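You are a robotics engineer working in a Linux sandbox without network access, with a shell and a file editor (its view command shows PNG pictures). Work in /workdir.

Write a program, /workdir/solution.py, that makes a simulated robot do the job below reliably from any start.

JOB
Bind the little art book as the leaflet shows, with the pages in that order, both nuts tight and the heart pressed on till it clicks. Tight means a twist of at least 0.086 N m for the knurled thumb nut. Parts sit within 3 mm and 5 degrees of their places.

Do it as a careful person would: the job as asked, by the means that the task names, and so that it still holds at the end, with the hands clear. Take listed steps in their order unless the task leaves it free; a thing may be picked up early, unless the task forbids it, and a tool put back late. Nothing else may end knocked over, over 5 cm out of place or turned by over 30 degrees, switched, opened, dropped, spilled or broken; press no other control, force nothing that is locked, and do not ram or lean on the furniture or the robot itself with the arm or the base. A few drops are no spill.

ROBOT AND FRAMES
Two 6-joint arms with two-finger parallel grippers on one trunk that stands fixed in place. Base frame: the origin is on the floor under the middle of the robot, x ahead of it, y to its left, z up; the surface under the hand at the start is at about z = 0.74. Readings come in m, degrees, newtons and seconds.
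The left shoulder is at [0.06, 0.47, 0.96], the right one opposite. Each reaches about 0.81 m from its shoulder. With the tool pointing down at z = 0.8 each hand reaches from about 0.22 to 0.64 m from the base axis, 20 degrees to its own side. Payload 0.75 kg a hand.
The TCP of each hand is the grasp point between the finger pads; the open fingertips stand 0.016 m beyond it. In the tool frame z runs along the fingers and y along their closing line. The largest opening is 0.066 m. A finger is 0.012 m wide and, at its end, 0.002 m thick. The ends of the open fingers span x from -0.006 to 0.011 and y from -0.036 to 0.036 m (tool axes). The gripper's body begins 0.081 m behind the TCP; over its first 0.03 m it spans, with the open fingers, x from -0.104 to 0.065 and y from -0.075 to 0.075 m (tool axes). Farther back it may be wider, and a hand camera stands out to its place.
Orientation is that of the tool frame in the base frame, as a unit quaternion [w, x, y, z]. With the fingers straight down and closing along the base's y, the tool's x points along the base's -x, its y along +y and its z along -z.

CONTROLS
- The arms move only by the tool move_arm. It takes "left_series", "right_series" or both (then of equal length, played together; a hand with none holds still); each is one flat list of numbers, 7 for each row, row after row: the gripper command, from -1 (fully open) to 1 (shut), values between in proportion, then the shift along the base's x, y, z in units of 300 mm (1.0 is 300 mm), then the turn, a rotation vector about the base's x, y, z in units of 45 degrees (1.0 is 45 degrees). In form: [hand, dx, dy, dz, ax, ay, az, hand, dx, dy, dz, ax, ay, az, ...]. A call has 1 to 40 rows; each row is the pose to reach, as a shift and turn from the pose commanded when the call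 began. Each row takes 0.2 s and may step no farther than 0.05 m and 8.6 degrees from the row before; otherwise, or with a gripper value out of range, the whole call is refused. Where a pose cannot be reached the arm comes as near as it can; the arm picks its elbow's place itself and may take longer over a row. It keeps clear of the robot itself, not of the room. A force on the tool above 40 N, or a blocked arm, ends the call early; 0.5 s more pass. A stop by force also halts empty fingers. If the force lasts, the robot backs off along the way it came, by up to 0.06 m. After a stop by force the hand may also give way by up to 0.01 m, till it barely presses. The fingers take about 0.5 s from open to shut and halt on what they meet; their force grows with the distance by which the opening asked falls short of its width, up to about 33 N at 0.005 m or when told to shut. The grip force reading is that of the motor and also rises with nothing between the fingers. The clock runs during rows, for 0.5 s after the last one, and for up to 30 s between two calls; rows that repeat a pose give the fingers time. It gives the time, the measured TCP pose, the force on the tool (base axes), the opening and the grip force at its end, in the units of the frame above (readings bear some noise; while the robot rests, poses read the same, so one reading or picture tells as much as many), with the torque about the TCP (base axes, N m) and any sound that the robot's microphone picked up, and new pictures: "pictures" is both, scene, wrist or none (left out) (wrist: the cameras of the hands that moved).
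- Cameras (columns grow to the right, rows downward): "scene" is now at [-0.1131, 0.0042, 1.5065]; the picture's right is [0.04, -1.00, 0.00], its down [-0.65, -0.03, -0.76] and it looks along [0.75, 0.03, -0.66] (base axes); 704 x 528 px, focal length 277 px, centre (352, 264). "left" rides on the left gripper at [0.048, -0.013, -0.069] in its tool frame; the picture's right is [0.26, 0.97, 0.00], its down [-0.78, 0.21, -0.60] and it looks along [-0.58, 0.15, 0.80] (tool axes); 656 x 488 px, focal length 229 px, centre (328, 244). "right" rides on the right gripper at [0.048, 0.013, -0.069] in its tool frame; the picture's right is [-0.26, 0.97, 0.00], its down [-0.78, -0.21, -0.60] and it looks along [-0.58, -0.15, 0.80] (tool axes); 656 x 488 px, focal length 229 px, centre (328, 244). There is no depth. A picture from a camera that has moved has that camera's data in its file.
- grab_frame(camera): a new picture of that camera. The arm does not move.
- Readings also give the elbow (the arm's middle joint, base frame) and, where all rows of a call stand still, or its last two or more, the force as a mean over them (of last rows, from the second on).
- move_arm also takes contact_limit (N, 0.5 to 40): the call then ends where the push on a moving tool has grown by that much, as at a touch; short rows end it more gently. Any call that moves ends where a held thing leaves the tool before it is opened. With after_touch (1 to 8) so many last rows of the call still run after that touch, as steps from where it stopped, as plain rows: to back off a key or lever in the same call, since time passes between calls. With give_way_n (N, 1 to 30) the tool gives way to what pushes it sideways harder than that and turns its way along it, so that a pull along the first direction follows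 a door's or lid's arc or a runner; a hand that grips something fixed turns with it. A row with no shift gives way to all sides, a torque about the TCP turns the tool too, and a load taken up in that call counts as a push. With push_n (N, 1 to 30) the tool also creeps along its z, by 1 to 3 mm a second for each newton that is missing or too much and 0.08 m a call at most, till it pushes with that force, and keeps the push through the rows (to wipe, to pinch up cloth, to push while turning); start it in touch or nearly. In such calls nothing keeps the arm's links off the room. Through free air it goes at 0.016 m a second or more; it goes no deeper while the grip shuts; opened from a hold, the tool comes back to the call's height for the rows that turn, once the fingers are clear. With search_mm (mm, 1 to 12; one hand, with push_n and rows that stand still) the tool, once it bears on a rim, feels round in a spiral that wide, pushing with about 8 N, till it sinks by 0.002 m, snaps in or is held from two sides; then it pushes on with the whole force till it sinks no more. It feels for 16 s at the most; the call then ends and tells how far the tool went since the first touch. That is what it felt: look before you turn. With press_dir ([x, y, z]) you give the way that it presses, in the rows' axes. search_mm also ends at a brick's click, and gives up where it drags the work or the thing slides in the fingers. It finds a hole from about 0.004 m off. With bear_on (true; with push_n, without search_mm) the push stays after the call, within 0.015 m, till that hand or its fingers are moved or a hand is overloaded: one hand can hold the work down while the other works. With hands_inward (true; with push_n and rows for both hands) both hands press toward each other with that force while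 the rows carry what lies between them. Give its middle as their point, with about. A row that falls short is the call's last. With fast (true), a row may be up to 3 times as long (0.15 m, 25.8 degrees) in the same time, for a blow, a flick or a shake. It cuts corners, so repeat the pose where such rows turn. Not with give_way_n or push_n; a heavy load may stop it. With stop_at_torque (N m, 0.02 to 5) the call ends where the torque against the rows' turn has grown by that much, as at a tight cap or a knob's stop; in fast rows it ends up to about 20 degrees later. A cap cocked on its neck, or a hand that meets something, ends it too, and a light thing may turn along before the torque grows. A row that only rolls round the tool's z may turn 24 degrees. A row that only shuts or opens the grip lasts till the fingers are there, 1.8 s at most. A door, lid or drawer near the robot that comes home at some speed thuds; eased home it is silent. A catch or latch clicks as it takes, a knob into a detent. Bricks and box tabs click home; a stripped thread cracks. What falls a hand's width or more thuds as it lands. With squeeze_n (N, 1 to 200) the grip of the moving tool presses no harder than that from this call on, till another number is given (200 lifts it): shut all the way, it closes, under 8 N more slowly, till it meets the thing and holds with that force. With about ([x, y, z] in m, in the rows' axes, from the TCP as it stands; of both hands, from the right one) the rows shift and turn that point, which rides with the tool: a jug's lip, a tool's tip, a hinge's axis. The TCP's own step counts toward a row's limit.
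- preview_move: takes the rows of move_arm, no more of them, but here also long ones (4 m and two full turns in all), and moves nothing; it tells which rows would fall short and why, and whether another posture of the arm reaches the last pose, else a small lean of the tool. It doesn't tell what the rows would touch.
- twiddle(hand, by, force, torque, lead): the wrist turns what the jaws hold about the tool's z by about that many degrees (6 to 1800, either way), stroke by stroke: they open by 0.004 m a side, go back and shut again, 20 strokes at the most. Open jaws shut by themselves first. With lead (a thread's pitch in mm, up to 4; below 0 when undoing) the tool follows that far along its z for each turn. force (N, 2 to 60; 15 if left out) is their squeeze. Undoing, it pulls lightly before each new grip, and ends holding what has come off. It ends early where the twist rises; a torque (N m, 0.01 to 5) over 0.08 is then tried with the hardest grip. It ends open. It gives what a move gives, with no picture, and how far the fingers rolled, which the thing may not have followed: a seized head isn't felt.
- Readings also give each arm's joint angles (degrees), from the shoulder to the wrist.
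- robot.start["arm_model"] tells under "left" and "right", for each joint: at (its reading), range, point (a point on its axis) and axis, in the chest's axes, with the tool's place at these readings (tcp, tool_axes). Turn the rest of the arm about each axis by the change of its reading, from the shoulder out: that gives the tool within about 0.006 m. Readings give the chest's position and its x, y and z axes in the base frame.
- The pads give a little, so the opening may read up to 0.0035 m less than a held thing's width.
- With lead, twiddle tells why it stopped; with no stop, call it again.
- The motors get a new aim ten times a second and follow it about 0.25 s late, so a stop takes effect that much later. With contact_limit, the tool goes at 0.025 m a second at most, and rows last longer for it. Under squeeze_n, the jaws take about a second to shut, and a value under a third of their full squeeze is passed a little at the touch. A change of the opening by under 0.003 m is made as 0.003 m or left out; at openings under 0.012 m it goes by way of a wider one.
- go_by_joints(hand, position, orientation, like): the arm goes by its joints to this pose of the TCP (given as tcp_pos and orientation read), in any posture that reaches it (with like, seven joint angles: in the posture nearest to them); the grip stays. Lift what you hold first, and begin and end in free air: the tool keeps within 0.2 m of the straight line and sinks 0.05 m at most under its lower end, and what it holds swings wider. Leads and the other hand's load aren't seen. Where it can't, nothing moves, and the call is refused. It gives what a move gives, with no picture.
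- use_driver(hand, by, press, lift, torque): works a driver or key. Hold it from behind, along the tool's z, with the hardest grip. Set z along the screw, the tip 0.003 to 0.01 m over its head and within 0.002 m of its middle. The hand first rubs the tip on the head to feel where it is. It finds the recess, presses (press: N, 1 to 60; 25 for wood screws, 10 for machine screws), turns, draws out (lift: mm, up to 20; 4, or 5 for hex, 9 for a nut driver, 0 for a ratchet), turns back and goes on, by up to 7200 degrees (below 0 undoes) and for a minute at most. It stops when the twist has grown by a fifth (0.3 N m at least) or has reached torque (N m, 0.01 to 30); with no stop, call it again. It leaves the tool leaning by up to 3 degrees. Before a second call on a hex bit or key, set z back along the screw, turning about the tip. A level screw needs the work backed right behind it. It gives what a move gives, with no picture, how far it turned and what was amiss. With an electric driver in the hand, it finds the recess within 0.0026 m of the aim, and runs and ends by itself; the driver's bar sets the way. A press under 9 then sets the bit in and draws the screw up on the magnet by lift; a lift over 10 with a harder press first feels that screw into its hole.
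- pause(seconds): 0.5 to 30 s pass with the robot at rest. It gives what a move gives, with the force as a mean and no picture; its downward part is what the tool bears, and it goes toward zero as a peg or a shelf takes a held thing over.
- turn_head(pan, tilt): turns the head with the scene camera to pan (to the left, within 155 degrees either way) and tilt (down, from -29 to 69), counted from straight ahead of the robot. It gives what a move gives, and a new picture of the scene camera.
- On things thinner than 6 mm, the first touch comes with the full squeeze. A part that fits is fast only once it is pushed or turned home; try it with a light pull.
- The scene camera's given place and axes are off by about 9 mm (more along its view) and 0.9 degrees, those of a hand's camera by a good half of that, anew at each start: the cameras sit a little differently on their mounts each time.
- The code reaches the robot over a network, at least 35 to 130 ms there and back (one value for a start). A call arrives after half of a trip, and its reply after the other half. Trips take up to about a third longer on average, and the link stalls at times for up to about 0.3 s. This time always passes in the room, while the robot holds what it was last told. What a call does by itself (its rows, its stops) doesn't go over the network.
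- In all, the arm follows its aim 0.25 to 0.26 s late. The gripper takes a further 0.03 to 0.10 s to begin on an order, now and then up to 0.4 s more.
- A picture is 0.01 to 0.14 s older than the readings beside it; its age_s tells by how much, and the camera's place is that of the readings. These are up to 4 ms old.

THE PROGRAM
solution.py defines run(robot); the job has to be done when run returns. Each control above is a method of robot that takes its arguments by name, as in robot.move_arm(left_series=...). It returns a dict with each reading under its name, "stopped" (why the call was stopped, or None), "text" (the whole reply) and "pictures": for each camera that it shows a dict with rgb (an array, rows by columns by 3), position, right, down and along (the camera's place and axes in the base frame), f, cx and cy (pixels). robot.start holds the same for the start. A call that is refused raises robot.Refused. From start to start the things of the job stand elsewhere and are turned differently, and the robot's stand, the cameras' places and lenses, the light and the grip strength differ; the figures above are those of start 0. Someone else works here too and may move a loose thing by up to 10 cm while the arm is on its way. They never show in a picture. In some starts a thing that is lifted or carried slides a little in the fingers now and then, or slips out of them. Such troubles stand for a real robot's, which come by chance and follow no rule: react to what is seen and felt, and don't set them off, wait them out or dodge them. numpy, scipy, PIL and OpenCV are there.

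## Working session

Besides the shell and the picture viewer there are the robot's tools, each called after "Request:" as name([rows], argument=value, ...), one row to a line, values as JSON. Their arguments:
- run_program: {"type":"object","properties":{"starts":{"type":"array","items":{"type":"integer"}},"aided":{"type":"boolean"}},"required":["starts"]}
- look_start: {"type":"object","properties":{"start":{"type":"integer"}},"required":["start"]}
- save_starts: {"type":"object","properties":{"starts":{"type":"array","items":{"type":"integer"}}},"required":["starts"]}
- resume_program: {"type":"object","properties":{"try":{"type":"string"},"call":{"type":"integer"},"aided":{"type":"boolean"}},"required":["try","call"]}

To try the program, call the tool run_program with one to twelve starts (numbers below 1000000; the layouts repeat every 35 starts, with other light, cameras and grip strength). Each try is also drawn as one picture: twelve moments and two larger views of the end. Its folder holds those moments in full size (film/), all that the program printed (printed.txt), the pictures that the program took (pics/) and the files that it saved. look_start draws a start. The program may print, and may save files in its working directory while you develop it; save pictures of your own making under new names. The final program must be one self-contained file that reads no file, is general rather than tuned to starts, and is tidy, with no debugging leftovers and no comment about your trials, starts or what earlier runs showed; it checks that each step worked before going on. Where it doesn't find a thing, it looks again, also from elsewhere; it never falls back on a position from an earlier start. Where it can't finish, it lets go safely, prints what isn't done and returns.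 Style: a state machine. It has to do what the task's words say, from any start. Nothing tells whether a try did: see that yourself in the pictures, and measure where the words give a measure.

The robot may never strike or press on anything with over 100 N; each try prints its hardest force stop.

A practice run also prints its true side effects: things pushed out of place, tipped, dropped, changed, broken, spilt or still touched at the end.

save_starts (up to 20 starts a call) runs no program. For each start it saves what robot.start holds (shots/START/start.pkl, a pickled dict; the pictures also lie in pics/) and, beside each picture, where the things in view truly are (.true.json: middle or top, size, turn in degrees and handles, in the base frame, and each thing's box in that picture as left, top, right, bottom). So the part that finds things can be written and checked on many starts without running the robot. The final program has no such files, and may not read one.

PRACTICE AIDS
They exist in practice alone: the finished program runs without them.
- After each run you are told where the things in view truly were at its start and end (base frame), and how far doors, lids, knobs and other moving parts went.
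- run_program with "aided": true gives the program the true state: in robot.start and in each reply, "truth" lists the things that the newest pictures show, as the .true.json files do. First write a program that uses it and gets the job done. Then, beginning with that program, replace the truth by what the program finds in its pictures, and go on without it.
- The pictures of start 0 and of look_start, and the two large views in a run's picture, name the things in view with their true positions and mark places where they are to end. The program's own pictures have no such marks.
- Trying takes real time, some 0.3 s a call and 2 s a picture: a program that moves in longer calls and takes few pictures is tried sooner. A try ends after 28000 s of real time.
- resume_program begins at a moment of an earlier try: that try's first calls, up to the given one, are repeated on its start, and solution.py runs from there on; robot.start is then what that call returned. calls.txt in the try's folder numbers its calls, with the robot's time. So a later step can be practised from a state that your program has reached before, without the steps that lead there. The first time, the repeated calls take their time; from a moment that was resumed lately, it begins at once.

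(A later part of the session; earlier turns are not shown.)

```bash
cd /workdir; for s in 17; do echo == $s; cat runs/036_start$s/notes.txt | grep -v "  home " | cut -c1-170 | head -80; done
```

```text
== 17
   examine spacer 6 352 0.96 7.15 [480.4  -80.81 756.69] [ 0.15  0.16 89.05]
   examine spacer 6 288 0.85 -0.56 [572.63 -82.47 756.25] [-0.38  0.04 89.09]
   examine spacer 6 308 0.96 8.79 [526.43 -81.63 756.67] [-0.39  0.   89.05]
   examine spacer 6 295 0.94 8.02 [434.46 -80.05 756.96] [ 1.35  0.17 89.07]
   examine spacer 6 363 0.96 22.6 [388.46 -79.28 757.18] [ 2.3   0.27 89.06]
   examine spacer 6 395 0.95 12.59 [296.38 -77.71 757.62] [ 0.28  0.21 89.07]
   examine spacer 6 414 0.95 20.66 [342.35 -78.47 757.21] [ 0.74  0.22 89.03]
   examine spacer 6 142 0.36 -6.0 [659.93 116.71 751.96] [-18.9    4.99  78.04]
   examine spacer 3 71 0.31 -6.0 [656.83  36.93 749.56] [-16.6    3.02  82.05]
   examine spacer 6 82 0.26 -6.0 [231.58 185.31 737.96] [-2.01 -0.56 89.95]
   examine spacer 6 85 0.23 -6.0 [525.84  60.87 760.15] [28.56  1.94 85.83]
   examine spacer 6 78 0.19 -6.0 [233.28 403.61 741.9 ] [-1.57 -3.21 88.26]
   examine spacer 6 122 0.32 -6.0 [231.04 -34.87 745.43] [-32.4    0.24  90.14]
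   examine spacer 6 78 0.18 3.71 [367.22 -32.77 756.09] [ 3.12  1.09 -0.9 ]
calibrated 36 12987 0.46
   examine back cover 6 256 0.67 3.24 [569.52 329.71 750.88] [  -0.8    -1.69 -172.16]
   examine front cover 6 204 0.61 2.92 [556.9   63.86 756.85] [  0.69   0.15 -90.81]
   examine nut 6 141 0.82 3.6 [576.82 236.02 757.2 ] [-1.28  3.75 17.15]
   examine nut 6 133 0.73 3.44 [280.69 350.11 757.03] [-2.5   2.06 -0.04]
   examine heart 6 99 0.56 3.17 [294.15 276.71 757.  ] [  -3.73    0.15 -142.67]
lost ['spacer']
@ 78 LOCATE 152
   examine back cover 2 119 0.84 2.48 [569.61 329.65 750.64] [   0.08   -0.73 -172.23]
  located [ 0.08 -0.06 -0.24] [-0.74 -1.06 -0.06]
@ 84 PLAN 161
@ 84 SEARCH 161
   examine spacer 1 25 0.35 -6.0 [242.76 149.29 754.  ] [-0.    0.   90.11]
   examine spacer 1 25 0.33 -6.0 [252.12 361.29 754.  ] [-0.   -0.   90.34]
   examine spacer 1 25 0.35 -6.0 [242.76 149.29 754.  ] [-0.    0.   90.11]
   examine spacer 1 12 0.24 2.9 [462.9   83.69 754.01] [ -0.01  -0.01 179.  ]
   examine spacer 1 25 0.33 -6.0 [252.12 361.29 754.  ] [-0.   -0.   90.34]
   examine spacer 1 25 0.35 -6.0 [242.76 149.29 754.  ] [-0.    0.   90.11]
   examine spacer 1 12 0.24 2.9 [462.9   83.69 754.01] [ -0.01  -0.01 179.  ]
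   examine spacer 1 25 0.33 -6.0 [252.12 361.29 754.  ] [-0.   -0.   90.34]
   examine spacer 1 24 0.34 -6.0 [249.35 151.29 764.  ] [ 0.    0.   90.14]
   examine spacer 1 15 0.3 18.41 [460.55  86.21 762.83] [  -1.11   -0.24 -179.36]
  searched 0.12 4 ['spacer']
   examine back cover 6 245 0.6 3.17 [569.19 329.57 751.41] [   0.01   -1.62 -172.37]
   examine blue page 5 277 0.72 -0.71 [462.58 415.76 755.61] [  0.47   0.48 -88.8 ]
   examine pink page 3 175 0.74 -1.2 [457.38  65.85 755.42] [  0.44  -0.01 -88.85]
   examine yellow page 2 155 0.85 -1.99 [357.39  67.49 753.85] [  0.47   0.3  -88.84]
   examine green page 6 337 0.75 0.84 [362.59 415.84 755.5 ] [  0.07   0.19 -92.91]
   examine front cover 4 156 0.73 2.79 [557.22  63.49 754.99] [  0.9   -0.3  -90.96]
   examine nut 6 109 0.62 3.71 [575.99 235.58 755.78] [-5.19 -0.88 17.41]
   examine nut 3 58 0.6 4.35 [280.41 349.76 756.54] [ 2.49  0.71 -0.04]
   examine heart 4 60 0.55 3.07 [294.33 276.37 757.31] [  -2.71   -1.01 -141.02]
   examine spacer 3 118 0.53 0.03 [573.55 -60.44 754.64] [-7.29 -0.28 89.19]
   examine spacer 4 15 0.06 -5.72 [233.1  243.49 756.47] [-0.1   1.07 89.8 ]
   examine spacer 2 45 0.38 -2.95 [475.82 -35.83 763.52] [ -3.48 -13.17  99.01]
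   examine blue page 5 268 0.7 -0.6 [462.57 415.74 755.63] [  0.51   0.53 -88.78]
   examine pink page 3 182 0.77 -1.23 [457.36  65.89 755.42] [  0.6   -0.1  -88.85]
   examine yellow page 2 151 0.83 -1.99 [357.39  67.49 753.86] [  0.45   0.29 -88.86]
   examine green page 6 340 0.76 0.91 [362.6  415.81 755.51] [  0.04   0.23 -92.91]
   examine spacer 3 118 0.53 0.03 [573.55 -60.44 754.64] [-7.29 -0.28 89.19]
   examine spacer 4 15 0.06 -5.72 [233.1  243.49 756.47] [-0.1   1.07 89.8 ]
   examine spacer 2 45 0.38 -2.95 [475.82 -35.83 763.52] [ -3.48 -13.17  99.01]
   examine blue page 5 268 0.7 -0.6 [462.57 415.74 755.63] [  0.51   0.53 -88.78]
   examine pink page 3 182 0.77 -1.23 [457.36  65.89 755.42] [  0.6   -0.1  -88.85]
   examine yellow page 2 151 0.83 -1.99 [357.39  67.49 753.86] [  0.45   0.29 -88.86]
   examine green page 6 340 0.76 0.91 [362.6  415.81 755.51] [  0.04   0.23 -92.91]
   examine spacer 3 118 0.53 0.03 [573.55 -60.44 754.64] [-7.29 -0.28 89.19]
   examine spacer 4 15 0.06 -5.72 [233.1  243.49 756.47] [-0.1   1.07 89.8 ]
   examine spacer 2 45 0.38 -2.95 [475.82 -35.83 763.52] [ -3.48 -13.17  99.01]
   examine blue page 5 268 0.7 -0.6 [462.57 415.74 755.63] [  0.51   0.53 -88.78]
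   examine pink page 3 182 0.77 -1.23 [457.36  65.89 755.42] [  0.6   -0.1  -88.85]
   examine yellow page 2 151 0.83 -1.99 [357.39  67.49 753.86] [  0.45   0.29 -88.86]
   examine green page 6 340 0.76 0.91 [362.6  415.81 755.51] [  0.04   0.23 -92.91]
   examine spacer 3 157 0.78 -3.43 [573.24 -82.45 754.75] [-5.9  -0.53 89.31]
   examine spacer 3 64 0.3 -4.54 [642.49 -55.41 757.65] [ 2.99  1.75 83.34]
   examine spacer 1 57 0.75 -6.0 [507.26 -60.51 767.45] [-3.58 -2.15 92.1 ]
   examine spacer 2 112 0.79 2.25 [481.17 -80.29 755.48] [-1.71 -0.48 89.31]
   examine spacer 4 75 0.5 -6.0 [662.47  57.24 744.81] [-2.35  1.32 83.6 ]
   examine spacer 6 74 0.2 -5.7 [667.09 234.17 753.98] [-4.79 -8.56 75.64]
   examine spacer 2 8 0.05 -3.25 [556.22 -58.89 758.98] [  0.7   -5.86 142.31]
   examine spacer 4 13 0.05 -5.58 [233.25 241.38 764.  ] [ 0.    0.02 89.88]
   examine blue page 5 278 0.72 -0.54 [462.61 415.73 755.61] [  0.47   0.54 -88.75]
   examine pink page 3 191 0.81 -1.21 [457.36  65.88 755.45] [  0.63  -0.04 -88.82]
   examine yellow page 2 153 0.84 -1.99 [357.39  67.49 753.85] [  0.49   0.31 -88.85]
   examine green page 6 342 0.76 0.82 [362.59 415.84 755.47] [  0.02   0.18 -92.91]
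  searched 0.25 12 ['blue page', 'pink page', 'yellow page', 'green page', 'spacer']
```

```bash
cd /workdir && cat dev/v1.py dev/m1.py; for s in 14 1 0 4 11 15 17 7; do echo == $s; grep -c . runs/036_start$s/notes.txt; grep "SETBACK\|searched\|^lost\|^site\|calibrated\|STOPPED\|SOUND" runs/036_start$s/notes.txt | cut -c1-200 | head -24; tail -1 runs/036_start$s/notes.txt; done
```

```text
from m1 import *
from drive import checkpoint
import book; book.log=lambda *a: print(*[np.round(x, 2) if isinstance(x, (np.ndarray, float, np.floating)) else x for x in a])
def at(run,call,state=None):
    """job at a checkpoint with a Player that goes on from there"""
    import glob; run=glob.glob(f'/workdir/runs/{run}*')[0].split('/')[-1]
    P=Player(f'/workdir/runs/{run}'); cks=pickle.load(open(f'/workdir/runs/{run}/ck.pkl','rb')); base=cks[-1][0]-len(P.log)+1
    base=int(open(f'/workdir/runs/{run}/base').read()) if os.path.exists(f'/workdir/runs/{run}/base') else 0
    P.i=call-base; P.base=base; job,st=checkpoint(run,call,P,state); return job,st,P
def views(job,P,a,b):
    arms={x.side:x for x in job.arms}; V={}
    for i,(n,kw,r) in enumerate(P.log):
        if 'left_grip_width' in r and i+P.base<=b:
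            for x in job.arms: x.opening=r[x.side+'_grip_width']
        if a<=i+P.base<=b and n=='grab_frame' and kw['camera']!='scene': V[i+P.base]=View(P.get(i)['pictures'][kw['camera']],arms[kw['camera']])
    return V
def truth(P,i,*names): return [t for t in P.log[i-P.base][2].get('truth',[]) if any(n in t['name'] for n in names)]
import os
import sys; sys.path.insert(0,'/workdir/dev')
from book import *
from harness import Player
import pickle
np.set_printoptions(linewidth=200,suppress=True,precision=2)
def load(d):
    P=Player(d); c=pickle.load(open(d+'/cal.pkl','rb')); arms={k:Arm(P,k) for k in('left','right')}; head=Head()
    for b,f,g in zip((head,*arms.values()),c['flaws'],c['grey']): b.flaws=f; b.grey=g
    V={i:View(P.get(i)['pictures'][kw['camera']],arms[kw['camera']]) for i,(n,kw,r) in enumerate(P.log) if n=='grab_frame'}
    return P,arms,V,c['n']
def crop(v,X,R,size=260,lines=()):
    cam=inverse(v.camera); u=v.pixels(apply(cam,X)); r=229*R/apply(cam,X)[2]; k=size/2/r
    M=np.array([[k,0,size/2-k*u[0]],[0,k,size/2-k*u[1]]]); im=cv2.warpAffine(v.rgb,M,(size,size),flags=cv2.INTER_CUBIC)
    for L in lines:
        p=(v.pixels(apply(cam,L))-u)*k+size/2
        for q in p: cv2.circle(im,tuple(np.round(q).astype(int)),1,(0,255,255),-1)
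    return im
def sheet(ims,cols,f='/tmp/m.png'):
    ims=list(ims); ims+=[ims[0]*0]*(-len(ims)%cols); cv2.imwrite(f,np.vstack([np.hstack(ims[i:i+cols]) for i in range(0,len(ims),cols)])[...,::-1])
if __name__=='__main__':
    P,arms,V,n=load('runs/013_start14'); C=[v for i,v in V.items() if i>=n]; print(len(C),[a.flaws.round(3) for a in arms.values()])
    for k,v in enumerate(C): cv2.imwrite(f'/tmp/c{k:02d}.png',v.rgb[...,::-1])
== 14
986
calibrated 36 14578 0.41
lost ['spacer']
  searched 0.12 4 ['spacer']
  searched 0.25 12 []
site [329.24  51.72 752.  ]
  searched 0.12 4 []
SETBACK SCREW Setback('the book is not where it was') 
SETBACK SCREW Setback('the book is not where it was') 
SETBACK SCREW Setback('the book is not where it was') 
   STOPPED stopped in row 5 (left hand): the force on the tool passed its limit at 44 N (the readings are from after the stop); the commanded pose is now the measured one []
SETBACK SET_DOWN Setback('a move was cut short: stopped in row 5 (left hand): the force on the tool passed its limit at 44 N (the readings are from after the stop); the commanded pose is now the measu
  searched 0.12 4 []
  searched 0.12 4 []
  searched 0.12 4 []
  searched 0.12 4 []
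  searched 0.12 4 []
  searched 0.12 4 []
  searched 0.12 4 []
  searched 0.12 4 []
  searched 0.12 4 []
  searched 0.12 4 []
  searched 0.12 4 []
  searched 0.12 4 []
  searched 0.12 4 []
@ 1635 DONE 1473
== 1
804
calibrated 36 13930 0.58
lost ['spacer']
  searched 0.12 4 ['spacer']
  searched 0.25 12 ['pink page']
site [293.45  70.57 752.  ]
  searched 0.12 4 []
  searched 0.12 4 []
   STOPPED stopped in row 27 (left hand): the torque grew by the amount asked; the commanded pose is now the measured one []
   STOPPED stopped in row 5 (left hand): the torque grew by the amount asked; the commanded pose is now the measured one []
   STOPPED stopped in row 3 (left hand): the torque grew by the amount asked; the commanded pose is now the measured one []
SETBACK SCREW Setback('the nut has not caught the thread') 
SETBACK SCREW Setback('the nut does not show in the hand') 
SETBACK SCREW Setback('the nut does not show in the hand') 
   STOPPED stopped in row 20 (left hand): the held thing left the tool; the commanded pose is now the measured one []
SETBACK SET_DOWN Setback('a move was cut short: stopped in row 20 (left hand): the held thing left the tool; the commanded pose is now the measured one') 
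  searched 0.12 4 ['nut']
  searched 0.25 10 ['nut']
  searched 0.9 21 ['nut']
@ 1089 DONE 1287
== 0
76
calibrated 36 14368 0.45
lost []
site [450.46 144.73 752.  ]
@ 156 DONE 228
== 4
606
calibrated 36 14403 0.38
lost []
site [331.18 333.47 752.  ]
@ 773 DONE 681
== 11
753
calibrated 36 16326 0.44
lost []
site [286.43  42.52 752.  ]
   STOPPED stopped in row 7 (right hand): the held thing left the tool; the commanded pose is now the measured one []
SETBACK THREAD Setback('a move was cut short: stopped in row 7 (right hand): the held thing left the tool; the commanded pose is now the measured one') 
  searched 0.12 4 []
SETBACK THREAD Setback('the holes have missed the posts') 
SETBACK THREAD Setback('the book is not where it was') 
SETBACK THREAD Setback('the holes have missed the posts') 
  searched 0.12 4 ['spacer']
  searched 0.12 4 ['spacer']
  searched 0.25 10 ['spacer']
  searched 0.9 18 ['spacer']
@ 917 DONE 919
== 15
875
calibrated 36 13993 0.45
lost ['spacer']
  searched 0.12 4 ['spacer']
  searched 0.25 12 []
site [278.64 105.26 752.  ]
  searched 0.12 4 []
SETBACK PICK Setback('there is no room for the hand') 
  searched 0.12 4 []
   STOPPED stopped in row 4 (left hand): the torque grew by the amount asked; the commanded pose is now the measured one []
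   STOPPED stopped in row 3 (left hand): the torque grew by the amount asked; the commanded pose is now the measured one []
   STOPPED stopped in row 3 (left hand): the torque grew by the amount asked; the commanded pose is now the measured one []
SETBACK SCREW Setback('the nut has not caught the thread') 
   STOPPED stopped in row 21 (left hand): the held thing left the tool; the commanded pose is now the measured one []
SETBACK SCREW Setback('a move was cut short: stopped in row 21 (left hand): the held thing left the tool; the commanded pose is now the measured one') 
  searched 0.12 4 ['nut']
  searched 0.25 10 ['nut']
  searched 0.9 21 ['nut']
@ 1174 DONE 1480
== 17
241
calibrated 36 12987 0.46
lost ['spacer']
  searched 0.12 4 ['spacer']
  searched 0.25 12 ['blue page', 'pink page', 'yellow page', 'green page', 'spacer']
  searched 0.9 24 ['blue page', 'purple page', 'pink page', 'orange page', 'yellow page', 'red page']
site [382.53 286.51 752.  ]
  searched 0.12 4 ['blue page', 'purple page', 'pink page', 'orange page', 'yellow page', 'red page']
  searched 0.25 12 ['blue page', 'purple page', 'pink page', 'orange page', 'yellow page', 'red page']
  searched 0.9 28 ['blue page', 'purple page', 'pink page', 'orange page', 'yellow page', 'green page', 'red page']
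@ 279 DONE 537
== 7
542
calibrated 36 14229 0.43
lost []
site [376.06 264.96 750.86]
  searched 0.12 4 ['red page']
  searched 0.25 12 ['red page']
  searched 0.9 28 ['red page']
@ 743 DONE 743
```

```bash
cd /workdir && grep -v "  home \|examine" runs/036_start14/notes.txt | awk '/PLAN front/{p=1} p' | cut -c1-200 | head -110
```

```text
PLAN front cover right direct [546.21 -85.7  756.59] [351.63  45.34 804.5 ] 0.37
@ 834 LOOK 776
  seen [ 0.15  0.28 -0.19] [0.04 0.58 0.11]
@ 839 PICK 778
    homed right 4.8 [ 1.12  0.3  -0.59] [ 0.33 -0.24  0.17]
  sunk 0.27 [ 0.29  0.82 -0.27]
  gripped 57.2 15.0
  lifted 57.2
@ 850 THREAD 785
  in hand 62 0.95 [ 0.1  -0.2  -0.17] [ 0.02 -0.11 -0.22]
  beside 74.57 [-42. -36.  50.] 0.0
  in hand 55 0.85 [-0.14 -0.02 -0.05] [ 0.21 -0.38  0.11]
  posts 26 0.76 [-0.08  0.61 -0.6 ] 0.21
    homed right 3.1 [-0.03  0.55 -0.53] [-0.01  0.17  0.03]
@ 866 SEAT 813
  seated 69 0.91 [ 1.28 -0.67 -1.61] [0.12 0.41 0.11]
  posts 18 0.53 [ 0.11  0.17 -0.51] 0.98
@ 868 PLAN 814
PLAN nut left direct [329.5  136.71 757.5 ] [354.73  81.4  813.  ] 0.0
@ 868 LOOK 814
  seen [-0.63  0.3   0.19] [4.23 0.81 0.  ]
@ 874 PICK 818
    homed left 1.5 [0.77 0.36 0.22] [-0.2  -0.11  0.02]
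  sunk 0.06 [ 0.62 -0.17 -0.06]
  gripped 20.0 25.9
  lifted 20.0
@ 885 SCREW 821
  in hand 13 0.72 [0.01 0.02 0.18] [-0.  0.  0.]
  beside 23.32 [ 0. 12. 20.] -0.0
  in hand 18 1.0 [ 0.16 -0.27  0.33] [ 0. -0. -0.]
  book 43 1.0 [ 0.01  0.36 -0.35] [-0.5  -0.61 -0.75]
  posts 12 0.71 [ 0.63 -0.79 -0.1 ] -0.56
    homed left 2.8 [ 0.73 -0.32 -0.36] [-0.1  -0.12 -0.03]
    homed left 2.8 [1.76 0.52 0.85] [-0.22  0.06 -0.09]
    homed left 2.8 [ 1.07 -0.05  0.94] [-0.12 -0.11  0.06]
  started [ 1.03 -0.75 -2.33]
  book 24 0.46 [ 1.63 -3.53  2.35] [ 3.03 -3.1  -3.46]
  book 21 0.4 [-1.59  2.02  7.31] [ 2.18 -5.78 -1.11]
SETBACK SCREW Setback('the book is not where it was') 
@ 914 RECOVER 881
@ 915 SCREW 884
  in hand 11 0.61 [ 0.93 -0.21  1.44] [ 0. -0. -0.]
  beside 23.32 [ 0. 12. 20.] -0.0
  in hand 17 0.94 [-0.29  0.05 -0.15] [ 0. -0. -0.]
  book 1 0.02 [-0.14  0.01  0.  ] [ 0.   -0.    0.13]
SETBACK SCREW Setback('the book is not where it was') 
@ 919 RECOVER 926
@ 920 SCREW 930
  in hand 14 0.78 [ 0.12 -0.14  0.18] [ 0.  0. -0.]
  beside 23.32 [ 0. 12. 20.] 0.0
  in hand 17 0.94 [-0.13  0.22 -0.34] [0. 0. 0.]
  book 1 0.02 [-0.14  0.01  0.  ] [ 0.   -0.    0.11]
SETBACK SCREW Setback('the book is not where it was') 
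@ 923 RECOVER 934
@ 924 SET_DOWN 937
  in hand 14 0.88 [-0.4  -1.92  5.4 ] [-0. -0. -0.]
   STOPPED stopped in row 5 (left hand): the force on the tool passed its limit at 44 N (the readings are from after the stop); the commanded pose is now the measured one []
SETBACK SET_DOWN Setback('a move was cut short: stopped in row 5 (left hand): the force on the tool passed its limit at 44 N (the readings are from after the stop); the commanded pose is now the measu
@ 928 RECOVER 974
@ 932 SEARCH 983
  searched 0.12 4 []
@ 944 LOCATE 992
@ 949 SEARCH 995
  searched 0.12 4 []
@ 961 LOCATE 1002
@ 966 SEARCH 1005
  searched 0.12 4 []
@ 978 LOCATE 1012
@ 983 SEARCH 1015
  searched 0.12 4 []
@ 995 LOCATE 1022
@ 1000 SEARCH 1024
  searched 0.12 4 []
@ 1012 LOCATE 1031
@ 1018 SEARCH 1036
  searched 0.12 4 []
@ 1031 LOCATE 1045
@ 1036 SEARCH 1048
  searched 0.12 4 []
@ 1048 LOCATE 1055
@ 1054 SEARCH 1060
  searched 0.12 4 []
@ 1067 LOCATE 1070
@ 1072 SEARCH 1073
  searched 0.12 4 []
@ 1084 LOCATE 1081
@ 1090 SEARCH 1085
  searched 0.12 4 []
@ 1103 LOCATE 1095
@ 1108 SEARCH 1098
  searched 0.12 4 []
@ 1120 LOCATE 1107
@ 1125 SEARCH 1110
  searched 0.12 4 []
@ 1137 LOCATE 1118
@ 1142 SEARCH 1121
  searched 0.12 4 []
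@ 1154 LOCATE 1129
@ 1159 SEARCH 1131
  searched 0.12 4 []
@ 1171 LOCATE 1138
@ 1176 SEARCH 1141
  searched 0.12 4 []
@ 1188 LOCATE 1149
@ 1193 SEARCH 1152
  searched 0.12 4 []
@ 1205 LOCATE 1160
@ 1210 SEARCH 1164
  searched 0.12 4 []
@ 1222 LOCATE 1172
```

View /workdir/runs/036_start14/film.png

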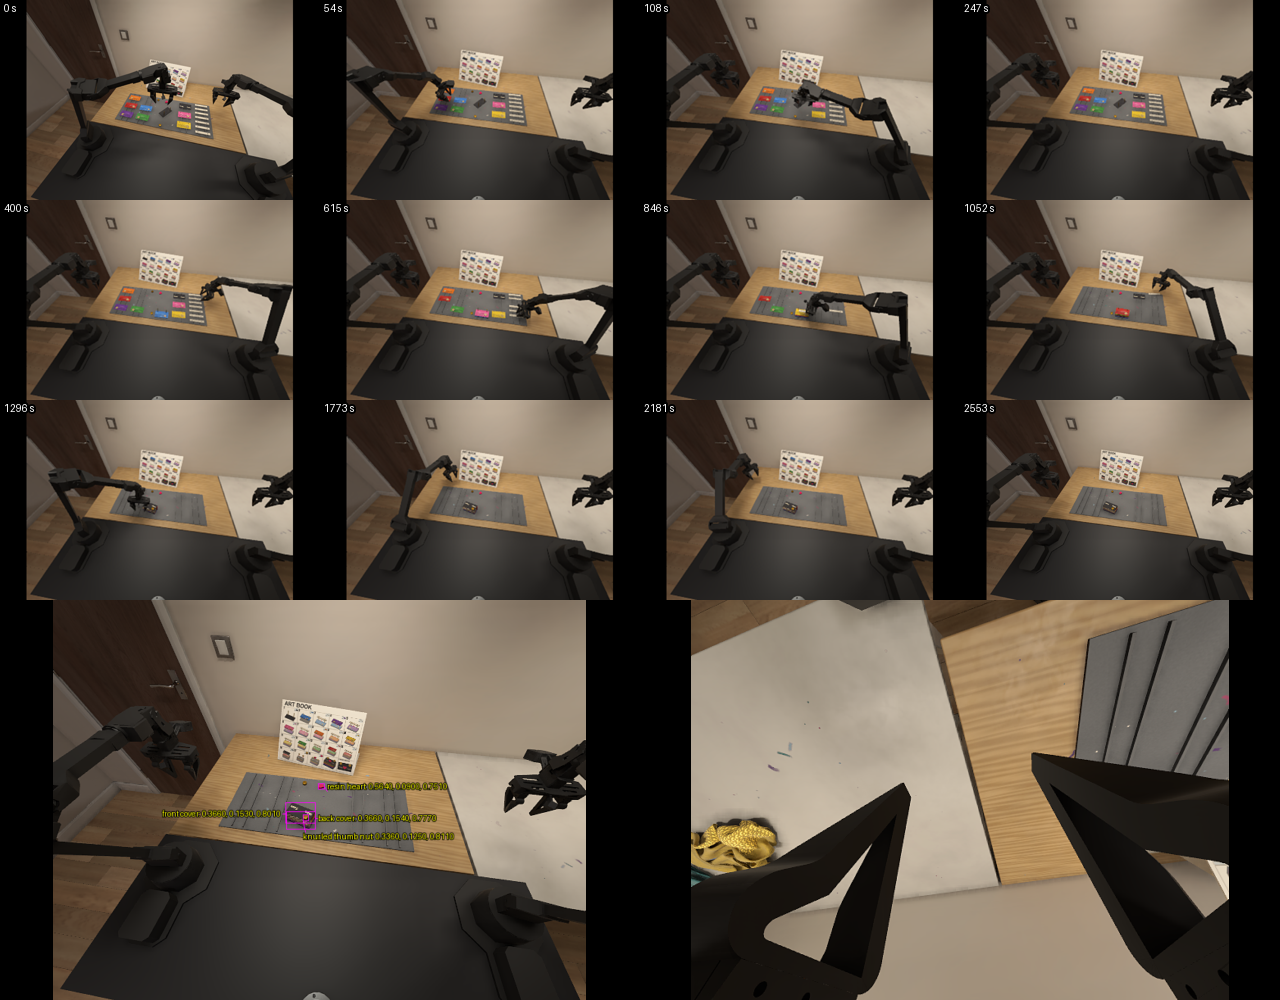

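```bash
cd /workdir && grep -v "  home \|examine" runs/036_start1/notes.txt | awk '/PLAN front/{p=1} p' | grep -v "homed\|sunk\|lifted" | cut -c1-200 | head -150
```

```text
PLAN front cover right direct [514.64 -59.52 755.42] [319.25  64.61 804.5 ] 0.07
@ 737 LOOK 672
  seen [ 0.63 -0.38 -0.23] [-0.22  2.85  0.07]
@ 742 PICK 675
  gripped 57.3 15.8
@ 754 THREAD 683
  in hand 56 0.88 [ 0.03  0.21 -0.11] [ 0.05 -0.67 -0.09]
  beside 62.36 [-30. -42.  35.] -0.0
  in hand 54 0.84 [-0.22  0.18 -0.1 ] [-0.01 -0.8   0.2 ]
  posts 15 0.44 [-0.09  0.68 -0.05] -0.63
@ 769 SEAT 711
  seated 62 0.82 [ 1.01  0.07 -1.76] [0.11 0.17 0.46]
  posts 12 0.35 [ 0.41  0.95 -0.15] 0.38
@ 771 PLAN 712
PLAN nut left direct [533.69 230.11 757.23] [318.05 101.31 813.  ] 0.01
@ 771 LOOK 712
  seen [ 0.45  0.27 -1.13] [-1.09 -4.32  0.  ]
@ 777 PICK 717
  gripped 19.2 33.0
@ 788 SCREW 724
  in hand 14 0.93 [-0.07  0.14 -0.9 ] [-0. -0. -0.]
  beside 23.32 [-0. 12. 20.] -0.0
  in hand 15 0.94 [ 0.36 -1.    1.62] [-0.  0.  0.]
  book 44 1.0 [ 0.4   0.18 -0.17] [-0.27 -0.6   0.16]
  posts 12 0.71 [ 0.36 -0.11  0.  ] -0.29
  started [ 0.48 -0.22 -2.77]
  book 46 0.85 [ 0.62 -1.3  -1.42] [ 0.42  0.76 -0.84]
  book 45 0.83 [-2.    2.65  1.71] [ 1.82  1.92 -0.63]
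  pulled 4.4 4.05 [-0.4  1.  -3.1]
@ 811 PLAN 774
@ 811 TIGHTEN 774
  book 116 0.87 [-3.25  5.99 -1.59] [-0.12  0.36  1.03]
  nut 37 0.58 [-36.45   0.28  15.56]
@ 830 PLAN 815
@ 830 TIGHTEN 815
  book 108 0.88 [ 0.85  0.68 -1.8 ] [-0.14  0.46 -0.21]
  nut 32 0.5 [-36.53   0.2   13.42]
@ 849 PLAN 850
@ 849 TIGHTEN 850
  book 113 0.91 [ 0.72 -0.16 -1.42] [-0.1   0.61 -0.43]
  nut 38 0.59 [-36.17   0.16  13.87]
@ 868 PLAN 894
@ 868 TIGHTEN 894
  book 112 0.9 [ 0.7  -0.31 -1.56] [-0.28  0.73 -0.34]
  nut 42 0.66 [-36.04   0.11  14.08]
@ 887 PLAN 936
@ 887 TIGHTEN 936
  book 114 0.93 [ 1.28 -1.13 -1.15] [-0.18  0.46 -0.47]
  nut 39 0.61 [-36.17  -0.17  12.61]
@ 906 PLAN 980
@ 906 TIGHTEN 980
  book 114 0.9 [ 0.69 -0.43 -1.39] [-0.21  0.51 -0.84]
  nut 35 0.55 [-36.33   0.18  11.64]
@ 925 PLAN 1023
@ 925 TIGHTEN 1023
  book 112 0.88 [ 0.85  0.06 -1.41] [-0.82  0.78 -0.53]
  nut 36 0.56 [-35.75   0.51  11.1 ]
  firm before left 316 tw -0.01 [ 1.6 -1.3 14.7] 19.6 33.3 [323.31 105.15 818.79] [-90.0]
   STOPPED stopped in row 27 (left hand): the torque grew by the amount asked; the commanded pose is now the measured one []
  firm stop left 144 tw -0.18 [1.3 0.6 3. ] 19.6 32.8 [322.22 105.02 818.49] [-95.0]
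  firm before left 144 tw 0.01 [ 1.2 -1.7 12.3] 19.6 32.9 [322.13 105.13 818.4 ] [-95.0]
   STOPPED stopped in row 5 (left hand): the torque grew by the amount asked; the commanded pose is now the measured one []
  firm stop left 132 tw -0.04 [ 0.  -0.1  0.8] 19.6 33.2 [322.03 105.32 818.4 ] [-95.0]
  firm before left 132 tw 0.04 [ 0.7 -0.6 12.1] 19.6 33.1 [321.72 105.91 818.2 ] [-96.0]
   STOPPED stopped in row 3 (left hand): the torque grew by the amount asked; the commanded pose is now the measured one []
  firm stop left 130 tw -0.02 [0.2 1.1 0.4] 19.6 33.0 [321.72 105.91 818.29] [-95.0]
@ 959 LOCATE 1099
  located [-5.37  2.57 -1.56] [-0.83  1.14 -5.6 ]
@ 964 PLAN 1103
PLAN nut left direct [349.03 158.02 757.5 ] [314.89  35.56 813.  ] 0.01
@ 964 LOOK 1104
  seen [ 0.32  0.05 -0.92] [-0.24 -1.28  0.  ]
@ 969 PICK 1107
  gripped 19.6 33.3
@ 980 SCREW 1113
  in hand 15 0.94 [-0.1   0.08 -0.3 ] [ 0. -0. -0.]
  beside 23.32 [ 0. 12. 20.] -0.0
  in hand 16 1.0 [ 0.8  -1.29  2.77] [-0. -0. -0.]
  book 38 0.95 [ 0.3  -0.33 -1.45] [-0.37  1.6  -0.39]
  posts 16 0.94 [ 0.64 -1.01 -0.11] 0.62
  started [ 0.41 -0.05 -1.04]
  book 21 0.95 [ 1.77 -0.21  0.24] [-0.87  1.22 -0.94]
  book 23 0.82 [-1.05  3.21  0.23] [-2.41  1.2  -0.4 ]
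  pulled 3.69 0.96 [-0.6  0.5 -4.8]
SETBACK SCREW Setback('the nut has not caught the thread') 
@ 1011 RECOVER 1171
@ 1012 SCREW 1173
  in hand 11 0.69 [ 0.48 -0.44 -0.31] [-0. -0.  0.]
  beside 26.23 [-12.  12.  20.] 0.0
  in hand 7 0.41 [-0.65 -2.15 -0.94] [-0.  0. -0.]
SETBACK SCREW Setback('the nut does not show in the hand') 
@ 1016 RECOVER 1213
@ 1017 SCREW 1216
  in hand 3 0.19 [0.18 2.62 1.03] [ 0. -0.  0.]
SETBACK SCREW Setback('the nut does not show in the hand') 
@ 1018 RECOVER 1217
@ 1019 SET_DOWN 1220
   STOPPED stopped in row 20 (left hand): the held thing left the tool; the commanded pose is now the measured one []
SETBACK SET_DOWN Setback('a move was cut short: stopped in row 20 (left hand): the held thing left the tool; the commanded pose is now the measured one') 
@ 1020 RECOVER 1233
@ 1023 SEARCH 1234
  searched 0.12 4 ['nut']
  searched 0.25 10 ['nut']
  searched 0.9 21 ['nut']
@ 1088 FINISH 1284
@ 1089 DONE 1287
```

```bash
cd /workdir && grep -v "  home \|examine" runs/036_start15/notes.txt | awk '/PLAN nut/{p=1} p' | grep -v "homed\|sunk\|lifted" | cut -c1-200 | head -150
```

```text
PLAN nut left aside [297.86 166.95 757.27] [308.03 190.88 757.5 ] 0.19
@ 127 LOOK 215
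  seen [ 0.21  0.11 -0.54] [-0.02  1.02 -0.  ]
@ 132 PICK 220
  gripped 19.8 32.7
@ 144 SET_DOWN 228
  in hand 18 1.0 [-0.02  1.34  0.17] [-0.  0.  0.]
  set down -0.13
@ 154 PLAN 236
PLAN back cover left direct [520.13 204.49 751.06] [298.62 104.24 752.  ] 0.41
@ 154 LOOK 236
  seen [ 0.14  0.09 -0.16] [ 0.17 -0.52  0.04]
@ 159 PICK 240
  gripped 3.5 33.3
@ 170 SET_DOWN 245
  set down 0.35
@ 179 LOCATE 252
  located [ 0.72 -0.5  -0.54] [-0.13  0.04 -0.31]
@ 184 PLAN 257
PLAN blue page left direct [393.43 325.35 755.41] [299.34 103.76 756.96] 0.0
@ 184 LOOK 257
  seen [ 0.22  0.17 -0.36] [0.13 0.64 0.01]
@ 189 PICK 262
  gripped 57.3 12.6
@ 200 THREAD 266
  in hand 69 0.86 [-0.05 -0.33 -0.06] [ 0.23  0.06 -0.35]
  beside 63.25 [-36. -48.  20.] 0.0
  in hand 64 0.8 [-0.01  0.09 -0.1 ] [ 0.09 -0.35 -0.  ]
  posts 28 0.82 [-0.21 -0.18 -0.08] -0.42
@ 224 SEAT 280
  seated 72 0.78 [ 0.51  0.67 -0.15] [ 0.18 -0.64 -0.85]
  posts 17 0.5 [-0.36 -0.35 -0.95] 0.46
@ 226 PLAN 282
PLAN spacer right direct [ 412.93 -170.5   757.  ] [299.35 104.02 761.5 ] 0.29
@ 226 LOOK 282
  seen [ 0.11  0.13 -0.45] [0.08 0.11 0.  ]
@ 232 PICK 287
  gripped 17.3 12.9
@ 243 THREAD 292
  in hand 49 0.83 [0.08 1.17 0.29] [ 0.38  0.24 -0.35]
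  beside 60.03 [ 30. -48.  20.] -0.0
  in hand 37 0.63 [-0.05 -0.16 -0.25] [ 0.48  0.09 -0.04]
  posts 22 0.65 [ 0.47  0.58 -0.16] 0.29
@ 263 SEAT 308
  seated 69 0.91 [-0.6 -0.9  0. ] [0.53 1.76 0.04]
  posts 8 0.24 [ 0.15  0.56 -0.34] 0.09
@ 265 PLAN 309
PLAN purple page left direct [301.28 475.56 755.5 ] [299.09 103.74 764.  ] 0.0
@ 265 LOOK 310
  seen [ 0.21  0.04 -0.17] [ 0.3  -0.37 -0.1 ]
@ 271 PICK 315
  gripped 57.3 12.4
@ 282 THREAD 321
  in hand 67 0.84 [-0.03 -0.09  0.39] [0.06 0.8  0.25]
  beside 63.25 [-36. -48.  20.] -0.0
  in hand 76 0.95 [-0.01  0.23 -0.45] [-0.16  0.23  0.03]
  posts 24 0.71 [-0.38 -0.72 -0.69] -0.44
@ 301 SEAT 332
  seated 74 0.8 [ 1.35  0.34 -1.53] [-0.61  0.47 -0.16]
  posts 25 0.74 [-0.88 -0.5  -1.19] 0.31
@ 303 PLAN 334
PLAN spacer right direct [ 458.78 -172.94  757.  ] [299.16 102.83 768.  ] 0.27
@ 303 LOOK 334
  seen [ 0.05  0.13 -0.45] [ 0.12  0.33 -0.03]
@ 309 PICK 339
  gripped 17.3 13.3
@ 320 THREAD 345
  in hand 52 0.87 [0.02 0.61 0.22] [ 0.45 -0.05 -0.33]
  beside 57.27 [ 24. -48.  20.] -0.0
  in hand 41 0.68 [-0.   -0.1  -0.24] [0.36 0.82 0.06]
  posts 19 0.56 [ 0.53  0.45 -0.09] 0.05
  caught 2.76 [-0.13 -0.61  7.2 ] [ 0.6 -0.4  3.6]
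  caught 3.75 [ 0.05  0.98 39.1 ] [-0.5  0.6  1.2]
@ 344 SEAT 371
  seated 69 0.91 [-0.79 -3.52  0.21] [0.29 1.89 1.7 ]
  posts 10 0.29 [ 0.42 -0.19 -0.17] 0.35
@ 346 PLAN 371
PLAN pink page right direct [374.73 -23.76 755.76] [298.77  99.78 770.5 ] 0.1
@ 346 LOOK 372
  seen [ 0.25  0.33 -0.57] [0.44 1.2  0.01]
@ 351 PICK 374
  gripped 57.3 13.3
@ 361 THREAD 378
  in hand 76 0.94 [0.1  0.58 0.  ] [ 0.33  0.02 -0.16]
  beside 92.2 [ 72. -54.  20.] 0.0
  in hand 70 0.86 [ 0.02 -0.02 -0.13] [ 0.14 -0.22  0.02]
  posts 24 0.71 [1.25 0.01 0.15] 0.41
@ 379 SEAT 390
  seated 83 0.9 [ 0.21 -0.74  0.58] [ 0.34 -0.04  0.29]
  posts 11 0.32 [-0.24  1.32 -0.49] -0.22
@ 381 PLAN 391
PLAN spacer right direct [ 275.17 -163.08  757.  ] [300.23  99.06 774.5 ] 0.36
@ 381 LOOK 392
  seen [ 0.09 -0.08 -0.21] [ 0.14  0.76 -0.03]
@ 386 PICK 395
  gripped 17.3 12.8
@ 397 THREAD 400
  in hand 50 0.86 [0.06 1.33 0.55] [ 0.3  -0.68 -0.64]
  beside 62.67 [ 42. -42.  20.] -0.0
  in hand 43 0.74 [-0.06 -0.12 -0.24] [ 0.38 -0.18 -0.  ]
  posts 24 0.71 [ 0.88  0.99 -0.16] 0.76
  caught 10.04 [-0.13 -0.31 -0.08] [-0.3 -0.6  4.6]
  caught 20.51 [-0.24  0.75 15.8 ] [0.  0.6 0.9]
  caught 5.95 [-0.57  1.69 30.36] [-0.5 -0.7  0.8]
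@ 424 SEAT 432
  seated 68 0.89 [ 0.4  -3.14 -0.5 ] [-0.05  1.7   1.85]
  posts 23 0.68 [ 0.4   0.27 -1.66] -0.61
@ 426 PLAN 433
PLAN orange page left direct [501.12 464.95 755.5 ] [301.79  97.17 777.  ] 0.01
@ 426 LOOK 433
  seen [-0.16 -0.11  0.02] [ 0.12 -0.13  0.05]
@ 432 PICK 438
  gripped 57.1 15.8
@ 443 THREAD 442
  in hand 66 0.82 [-0.   -0.   -0.46] [ 0.33  0.52 -0.27]
  beside 63.25 [-36. -48.  20.] -0.0
  in hand 57 0.71 [-0.09  0.01 -0.12] [-0.02  0.12 -0.  ]
  posts 26 0.76 [-0.42 -0.23 -0.49] -0.13
  caught 3.36 [-0.41 -0.52  6.6 ] [-0.9 -1.3  8.6]
  caught 3.07 [-1.99 -1.65  6.92] [-1.8  1.  11. ]
@ 462 SEAT 465
  seated 78 0.85 [ 2.15  3.3  -1.2 ] [-0.23  0.14  1.12]
  posts 29 0.85 [-0.49  0.44 -1.15] 0.69
@ 464 PLAN 465
PLAN spacer right direct [ 367.05 -168.04  757.  ] [303.03 100.67 781.  ] 0.34
@ 464 LOOK 466
  seen [-0.18  0.11 -0.11] [-0.01  0.27  0.  ]
@ 470 PICK 470
  gripped 17.3 12.3
@ 482 THREAD 475
  in hand 55 0.95 [ 0.05  1.08 -0.3 ] [ 0.66  0.58 -0.11]
  beside 60.03 [ 30. -48.  20.] -0.0
  in hand 49 0.84 [-0.03 -0.08 -0.02] [ 0.03  0.53 -0.02]
  posts 29 0.85 [ 0.38  0.76 -0.28] 0.11
@ 508 SEAT 494
  seated 65 0.86 [ 0.48 -0.95 -0.55] [ 0.19  1.18 -0.89]
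  posts 28 0.82 [-0.15  0.28 -1.29] 0.3
@ 510 PLAN 495
PLAN yellow page left direct [274.93 -17.49 755.53] [303.64 100.77 783.5 ] 0.1
@ 510 LOOK 495
  seen [ 0.03 -1.55 -1.09] [0.53 0.87 0.  ]
@ 516 PICK 501
  gripped 57.3 13.0
@ 529 THREAD 507
  in hand 41 0.51 [ 0.16  0.14 -0.48] [ 0.45  0.89 -0.04]
  beside 74.57 [-42.  36.  50.] 0.0
  in hand 41 0.51 [-0.07  0.23  0.22] [-0.25 -0.05  0.07]
  posts 31 0.91 [-0.23 -0.54 -1.09] 0.33
  caught 3.62 [-1.28  0.92  6.24] [-2.1  2.6  9.8]
@ 546 SEAT 527
```

```bash
cd /workdir && grep -v "  home \|examine" runs/036_start15/notes.txt | awk '/PLAN front cover/{p=1} p' | grep -v "homed\|sunk\|lifted\|^@\|seen\|gripped" | cut -c1-170 | tail -72; grep -v "  home \|examine" runs/036_start1/notes.txt | awk '/@ 964 LOOK/{p=1} p' | grep homed
```

```text
PLAN front cover right direct [474.49 -28.42 756.46] [308.86 102.99 804.5 ] 0.31
  in hand 58 0.89 [ 0.05  0.51 -0.1 ] [-0.03  0.05 -0.04]
  beside 82.64 [-24.  24.  20.] -0.0
  in hand 54 0.82 [-0.04 -0.07 -0.38] [ 0.56 -0.25 -0.04]
  posts 25 0.78 [-0.36  0.04 -0.73] 0.53
  seated 72 0.95 [ 1.18  0.29 -1.25] [0.4  0.18 0.79]
  posts 16 0.47 [ 0.89  0.49 -0.22] -0.07
PLAN nut left direct [476.28 320.12 757.46] [306.   139.55 813.  ] 0.01
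  in hand 15 0.83 [0.08 0.42 0.14] [ 0. -0.  0.]
  beside 23.32 [ 0. 12. 20.] -0.0
  in hand 15 0.88 [ 0.42 -0.45  0.68] [0. 0. 0.]
  book 41 0.93 [-0.61 -0.12 -0.19] [-0.37 -0.67  0.49]
  posts 15 0.88 [ 0.66 -1.4  -0.16] -0.38
  started [-0.77  0.3  -2.11]
  book 38 0.69 [-0.49 -0.82 -1.78] [ 0.03  0.17 -0.64]
  book 41 0.75 [-1.55  1.7   2.04] [ 0.95  0.89 -0.88]
  pulled 4.21 4.45 [ 1.2 -2.5 -4.6]
  book 109 0.87 [-1.92  4.08 -1.71] [-0.19  0.6   0.15]
  nut 39 0.61 [-35.9    0.2   16.42]
  book 108 0.92 [ 1.37 -1.02 -1.87] [ 0.05  0.61 -0.74]
  nut 41 0.64 [-36.05  -0.76  15.91]
  book 106 0.89 [ 0.61 -1.13 -1.92] [-0.19  0.5  -0.68]
  nut 41 0.64 [-35.89  -0.5   14.52]
  book 109 0.91 [ 1.08 -1.42 -1.48] [-0.15  0.52 -0.35]
  nut 44 0.69 [-35.81  -0.58  14.08]
  book 109 0.91 [ 0.29 -0.95 -1.52] [-0.16  0.66 -0.42]
  nut 37 0.58 [-36.11  -0.61  13.17]
  book 107 0.89 [ 0.07 -0.84 -1.53] [-0.09  0.5  -0.29]
  nut 43 0.67 [-36.21  -0.46  11.42]
  book 104 0.86 [-0.5   0.35 -1.39] [-0.73  0.7   0.05]
  nut 39 0.61 [-35.32   0.56  10.53]
  firm before left 316 tw -0.0 [ 0.1  0.2 14.1] 19.8 32.5 [308.02 136.72 818.1 ] [-86.0]
  firm free left 1 tw 0.11 [ 0.8 -0.1 10.2] 19.5 32.9 [307.2  137.42 815.8 ] [-87.0]
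  book 112 0.91 [-1.93 -0.46 -1.94] [-1.35  1.5  -1.36]
  nut 42 0.66 [-35.01   0.41  11.28]
  firm before left 316 tw -0.0 [-1.   1.  14.5] 19.5 33.1 [307.12 135.53 818.72] [-87.0]
   STOPPED stopped in row 4 (left hand): the torque grew by the amount asked; the commanded pose is now the measured one []
  firm stop left 298 tw -0.21 [ 0.3 -0.2  2.2] 19.5 32.9 [306.74 135.81 817.61] [-87.0]
  firm before left 299 tw 0.0 [ 1.6 -1.1 11.7] 19.5 33.0 [307.14 135.92 817.42] [-87.0]
   STOPPED stopped in row 3 (left hand): the torque grew by the amount asked; the commanded pose is now the measured one []
  firm stop left 293 tw -0.06 [ 0.9 -0.8  2.3] 19.5 33.0 [307.04 136.03 817.51] [-87.0]
  firm before left 293 tw 0.02 [ 1.3  0.  11.4] 19.5 32.9 [307.03 136.02 817.41] [-87.0]
   STOPPED stopped in row 3 (left hand): the torque grew by the amount asked; the commanded pose is now the measured one []
  firm stop left 291 tw -0.16 [ 0.3 -0.1  1.8] 19.5 33.0 [306.94 136.12 817.41] [-87.0]
  located [-0.89  0.57 -1.72] [-1.16  1.19 -0.27]
PLAN nut left direct [308.03 190.88 757.5 ] [310.1   64.71 813.  ] 0.01
  in hand 15 0.79 [-0.12 -0.16 -0.75] [-0.  0.  0.]
  beside 23.32 [ 0. 12. 20.] 0.0
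  in hand 15 0.88 [ 0.45 -1.05  1.71] [0. 0. 0.]
  book 36 0.88 [ 0.62 -0.44 -1.37] [-0.89  1.08 -0.11]
  posts 12 0.71 [ 0.7  -0.86  0.07] 0.53
  started [ 0.71 -1.53 -1.83]
  book 18 0.82 [ 3.06 -0.26  0.13] [-0.28  0.91 -2.06]
  book 17 1.0 [-1.04  3.51  0.2 ] [-1.57  0.57 -0.61]
  pulled 2.72 0.88 [ 0.1  0.8 -5. ]
SETBACK SCREW Setback('the nut has not caught the thread') 
  in hand 12 0.71 [-1.32  0.47 -4.02] [-0. -0. -0.]
  beside 23.32 [ 0. 12. 20.] -0.0
   STOPPED stopped in row 21 (left hand): the held thing left the tool; the commanded pose is now the measured one []
SETBACK SCREW Setback('a move was cut short: stopped in row 21 (left hand): the held thing left the tool; the commanded pose is now the measured one') 
  searched 0.12 4 ['nut']
  searched 0.25 10 ['nut']
  searched 0.9 21 ['nut']
    homed left 1.5 [-0.03  0.49  0.01] [ 0.08 -0.2   0.1 ]
    homed left 3.0 [-0.2   0.59  0.24] [ 0.09 -0.12 -0.1 ]
    homed left 3.0 [-0.61  0.45  0.24] [ 0.25  0.23 -0.17]
    homed left 3.0 [ 0.22  0.12 -0.17] [ 0.13 -0.16 -0.11]
```

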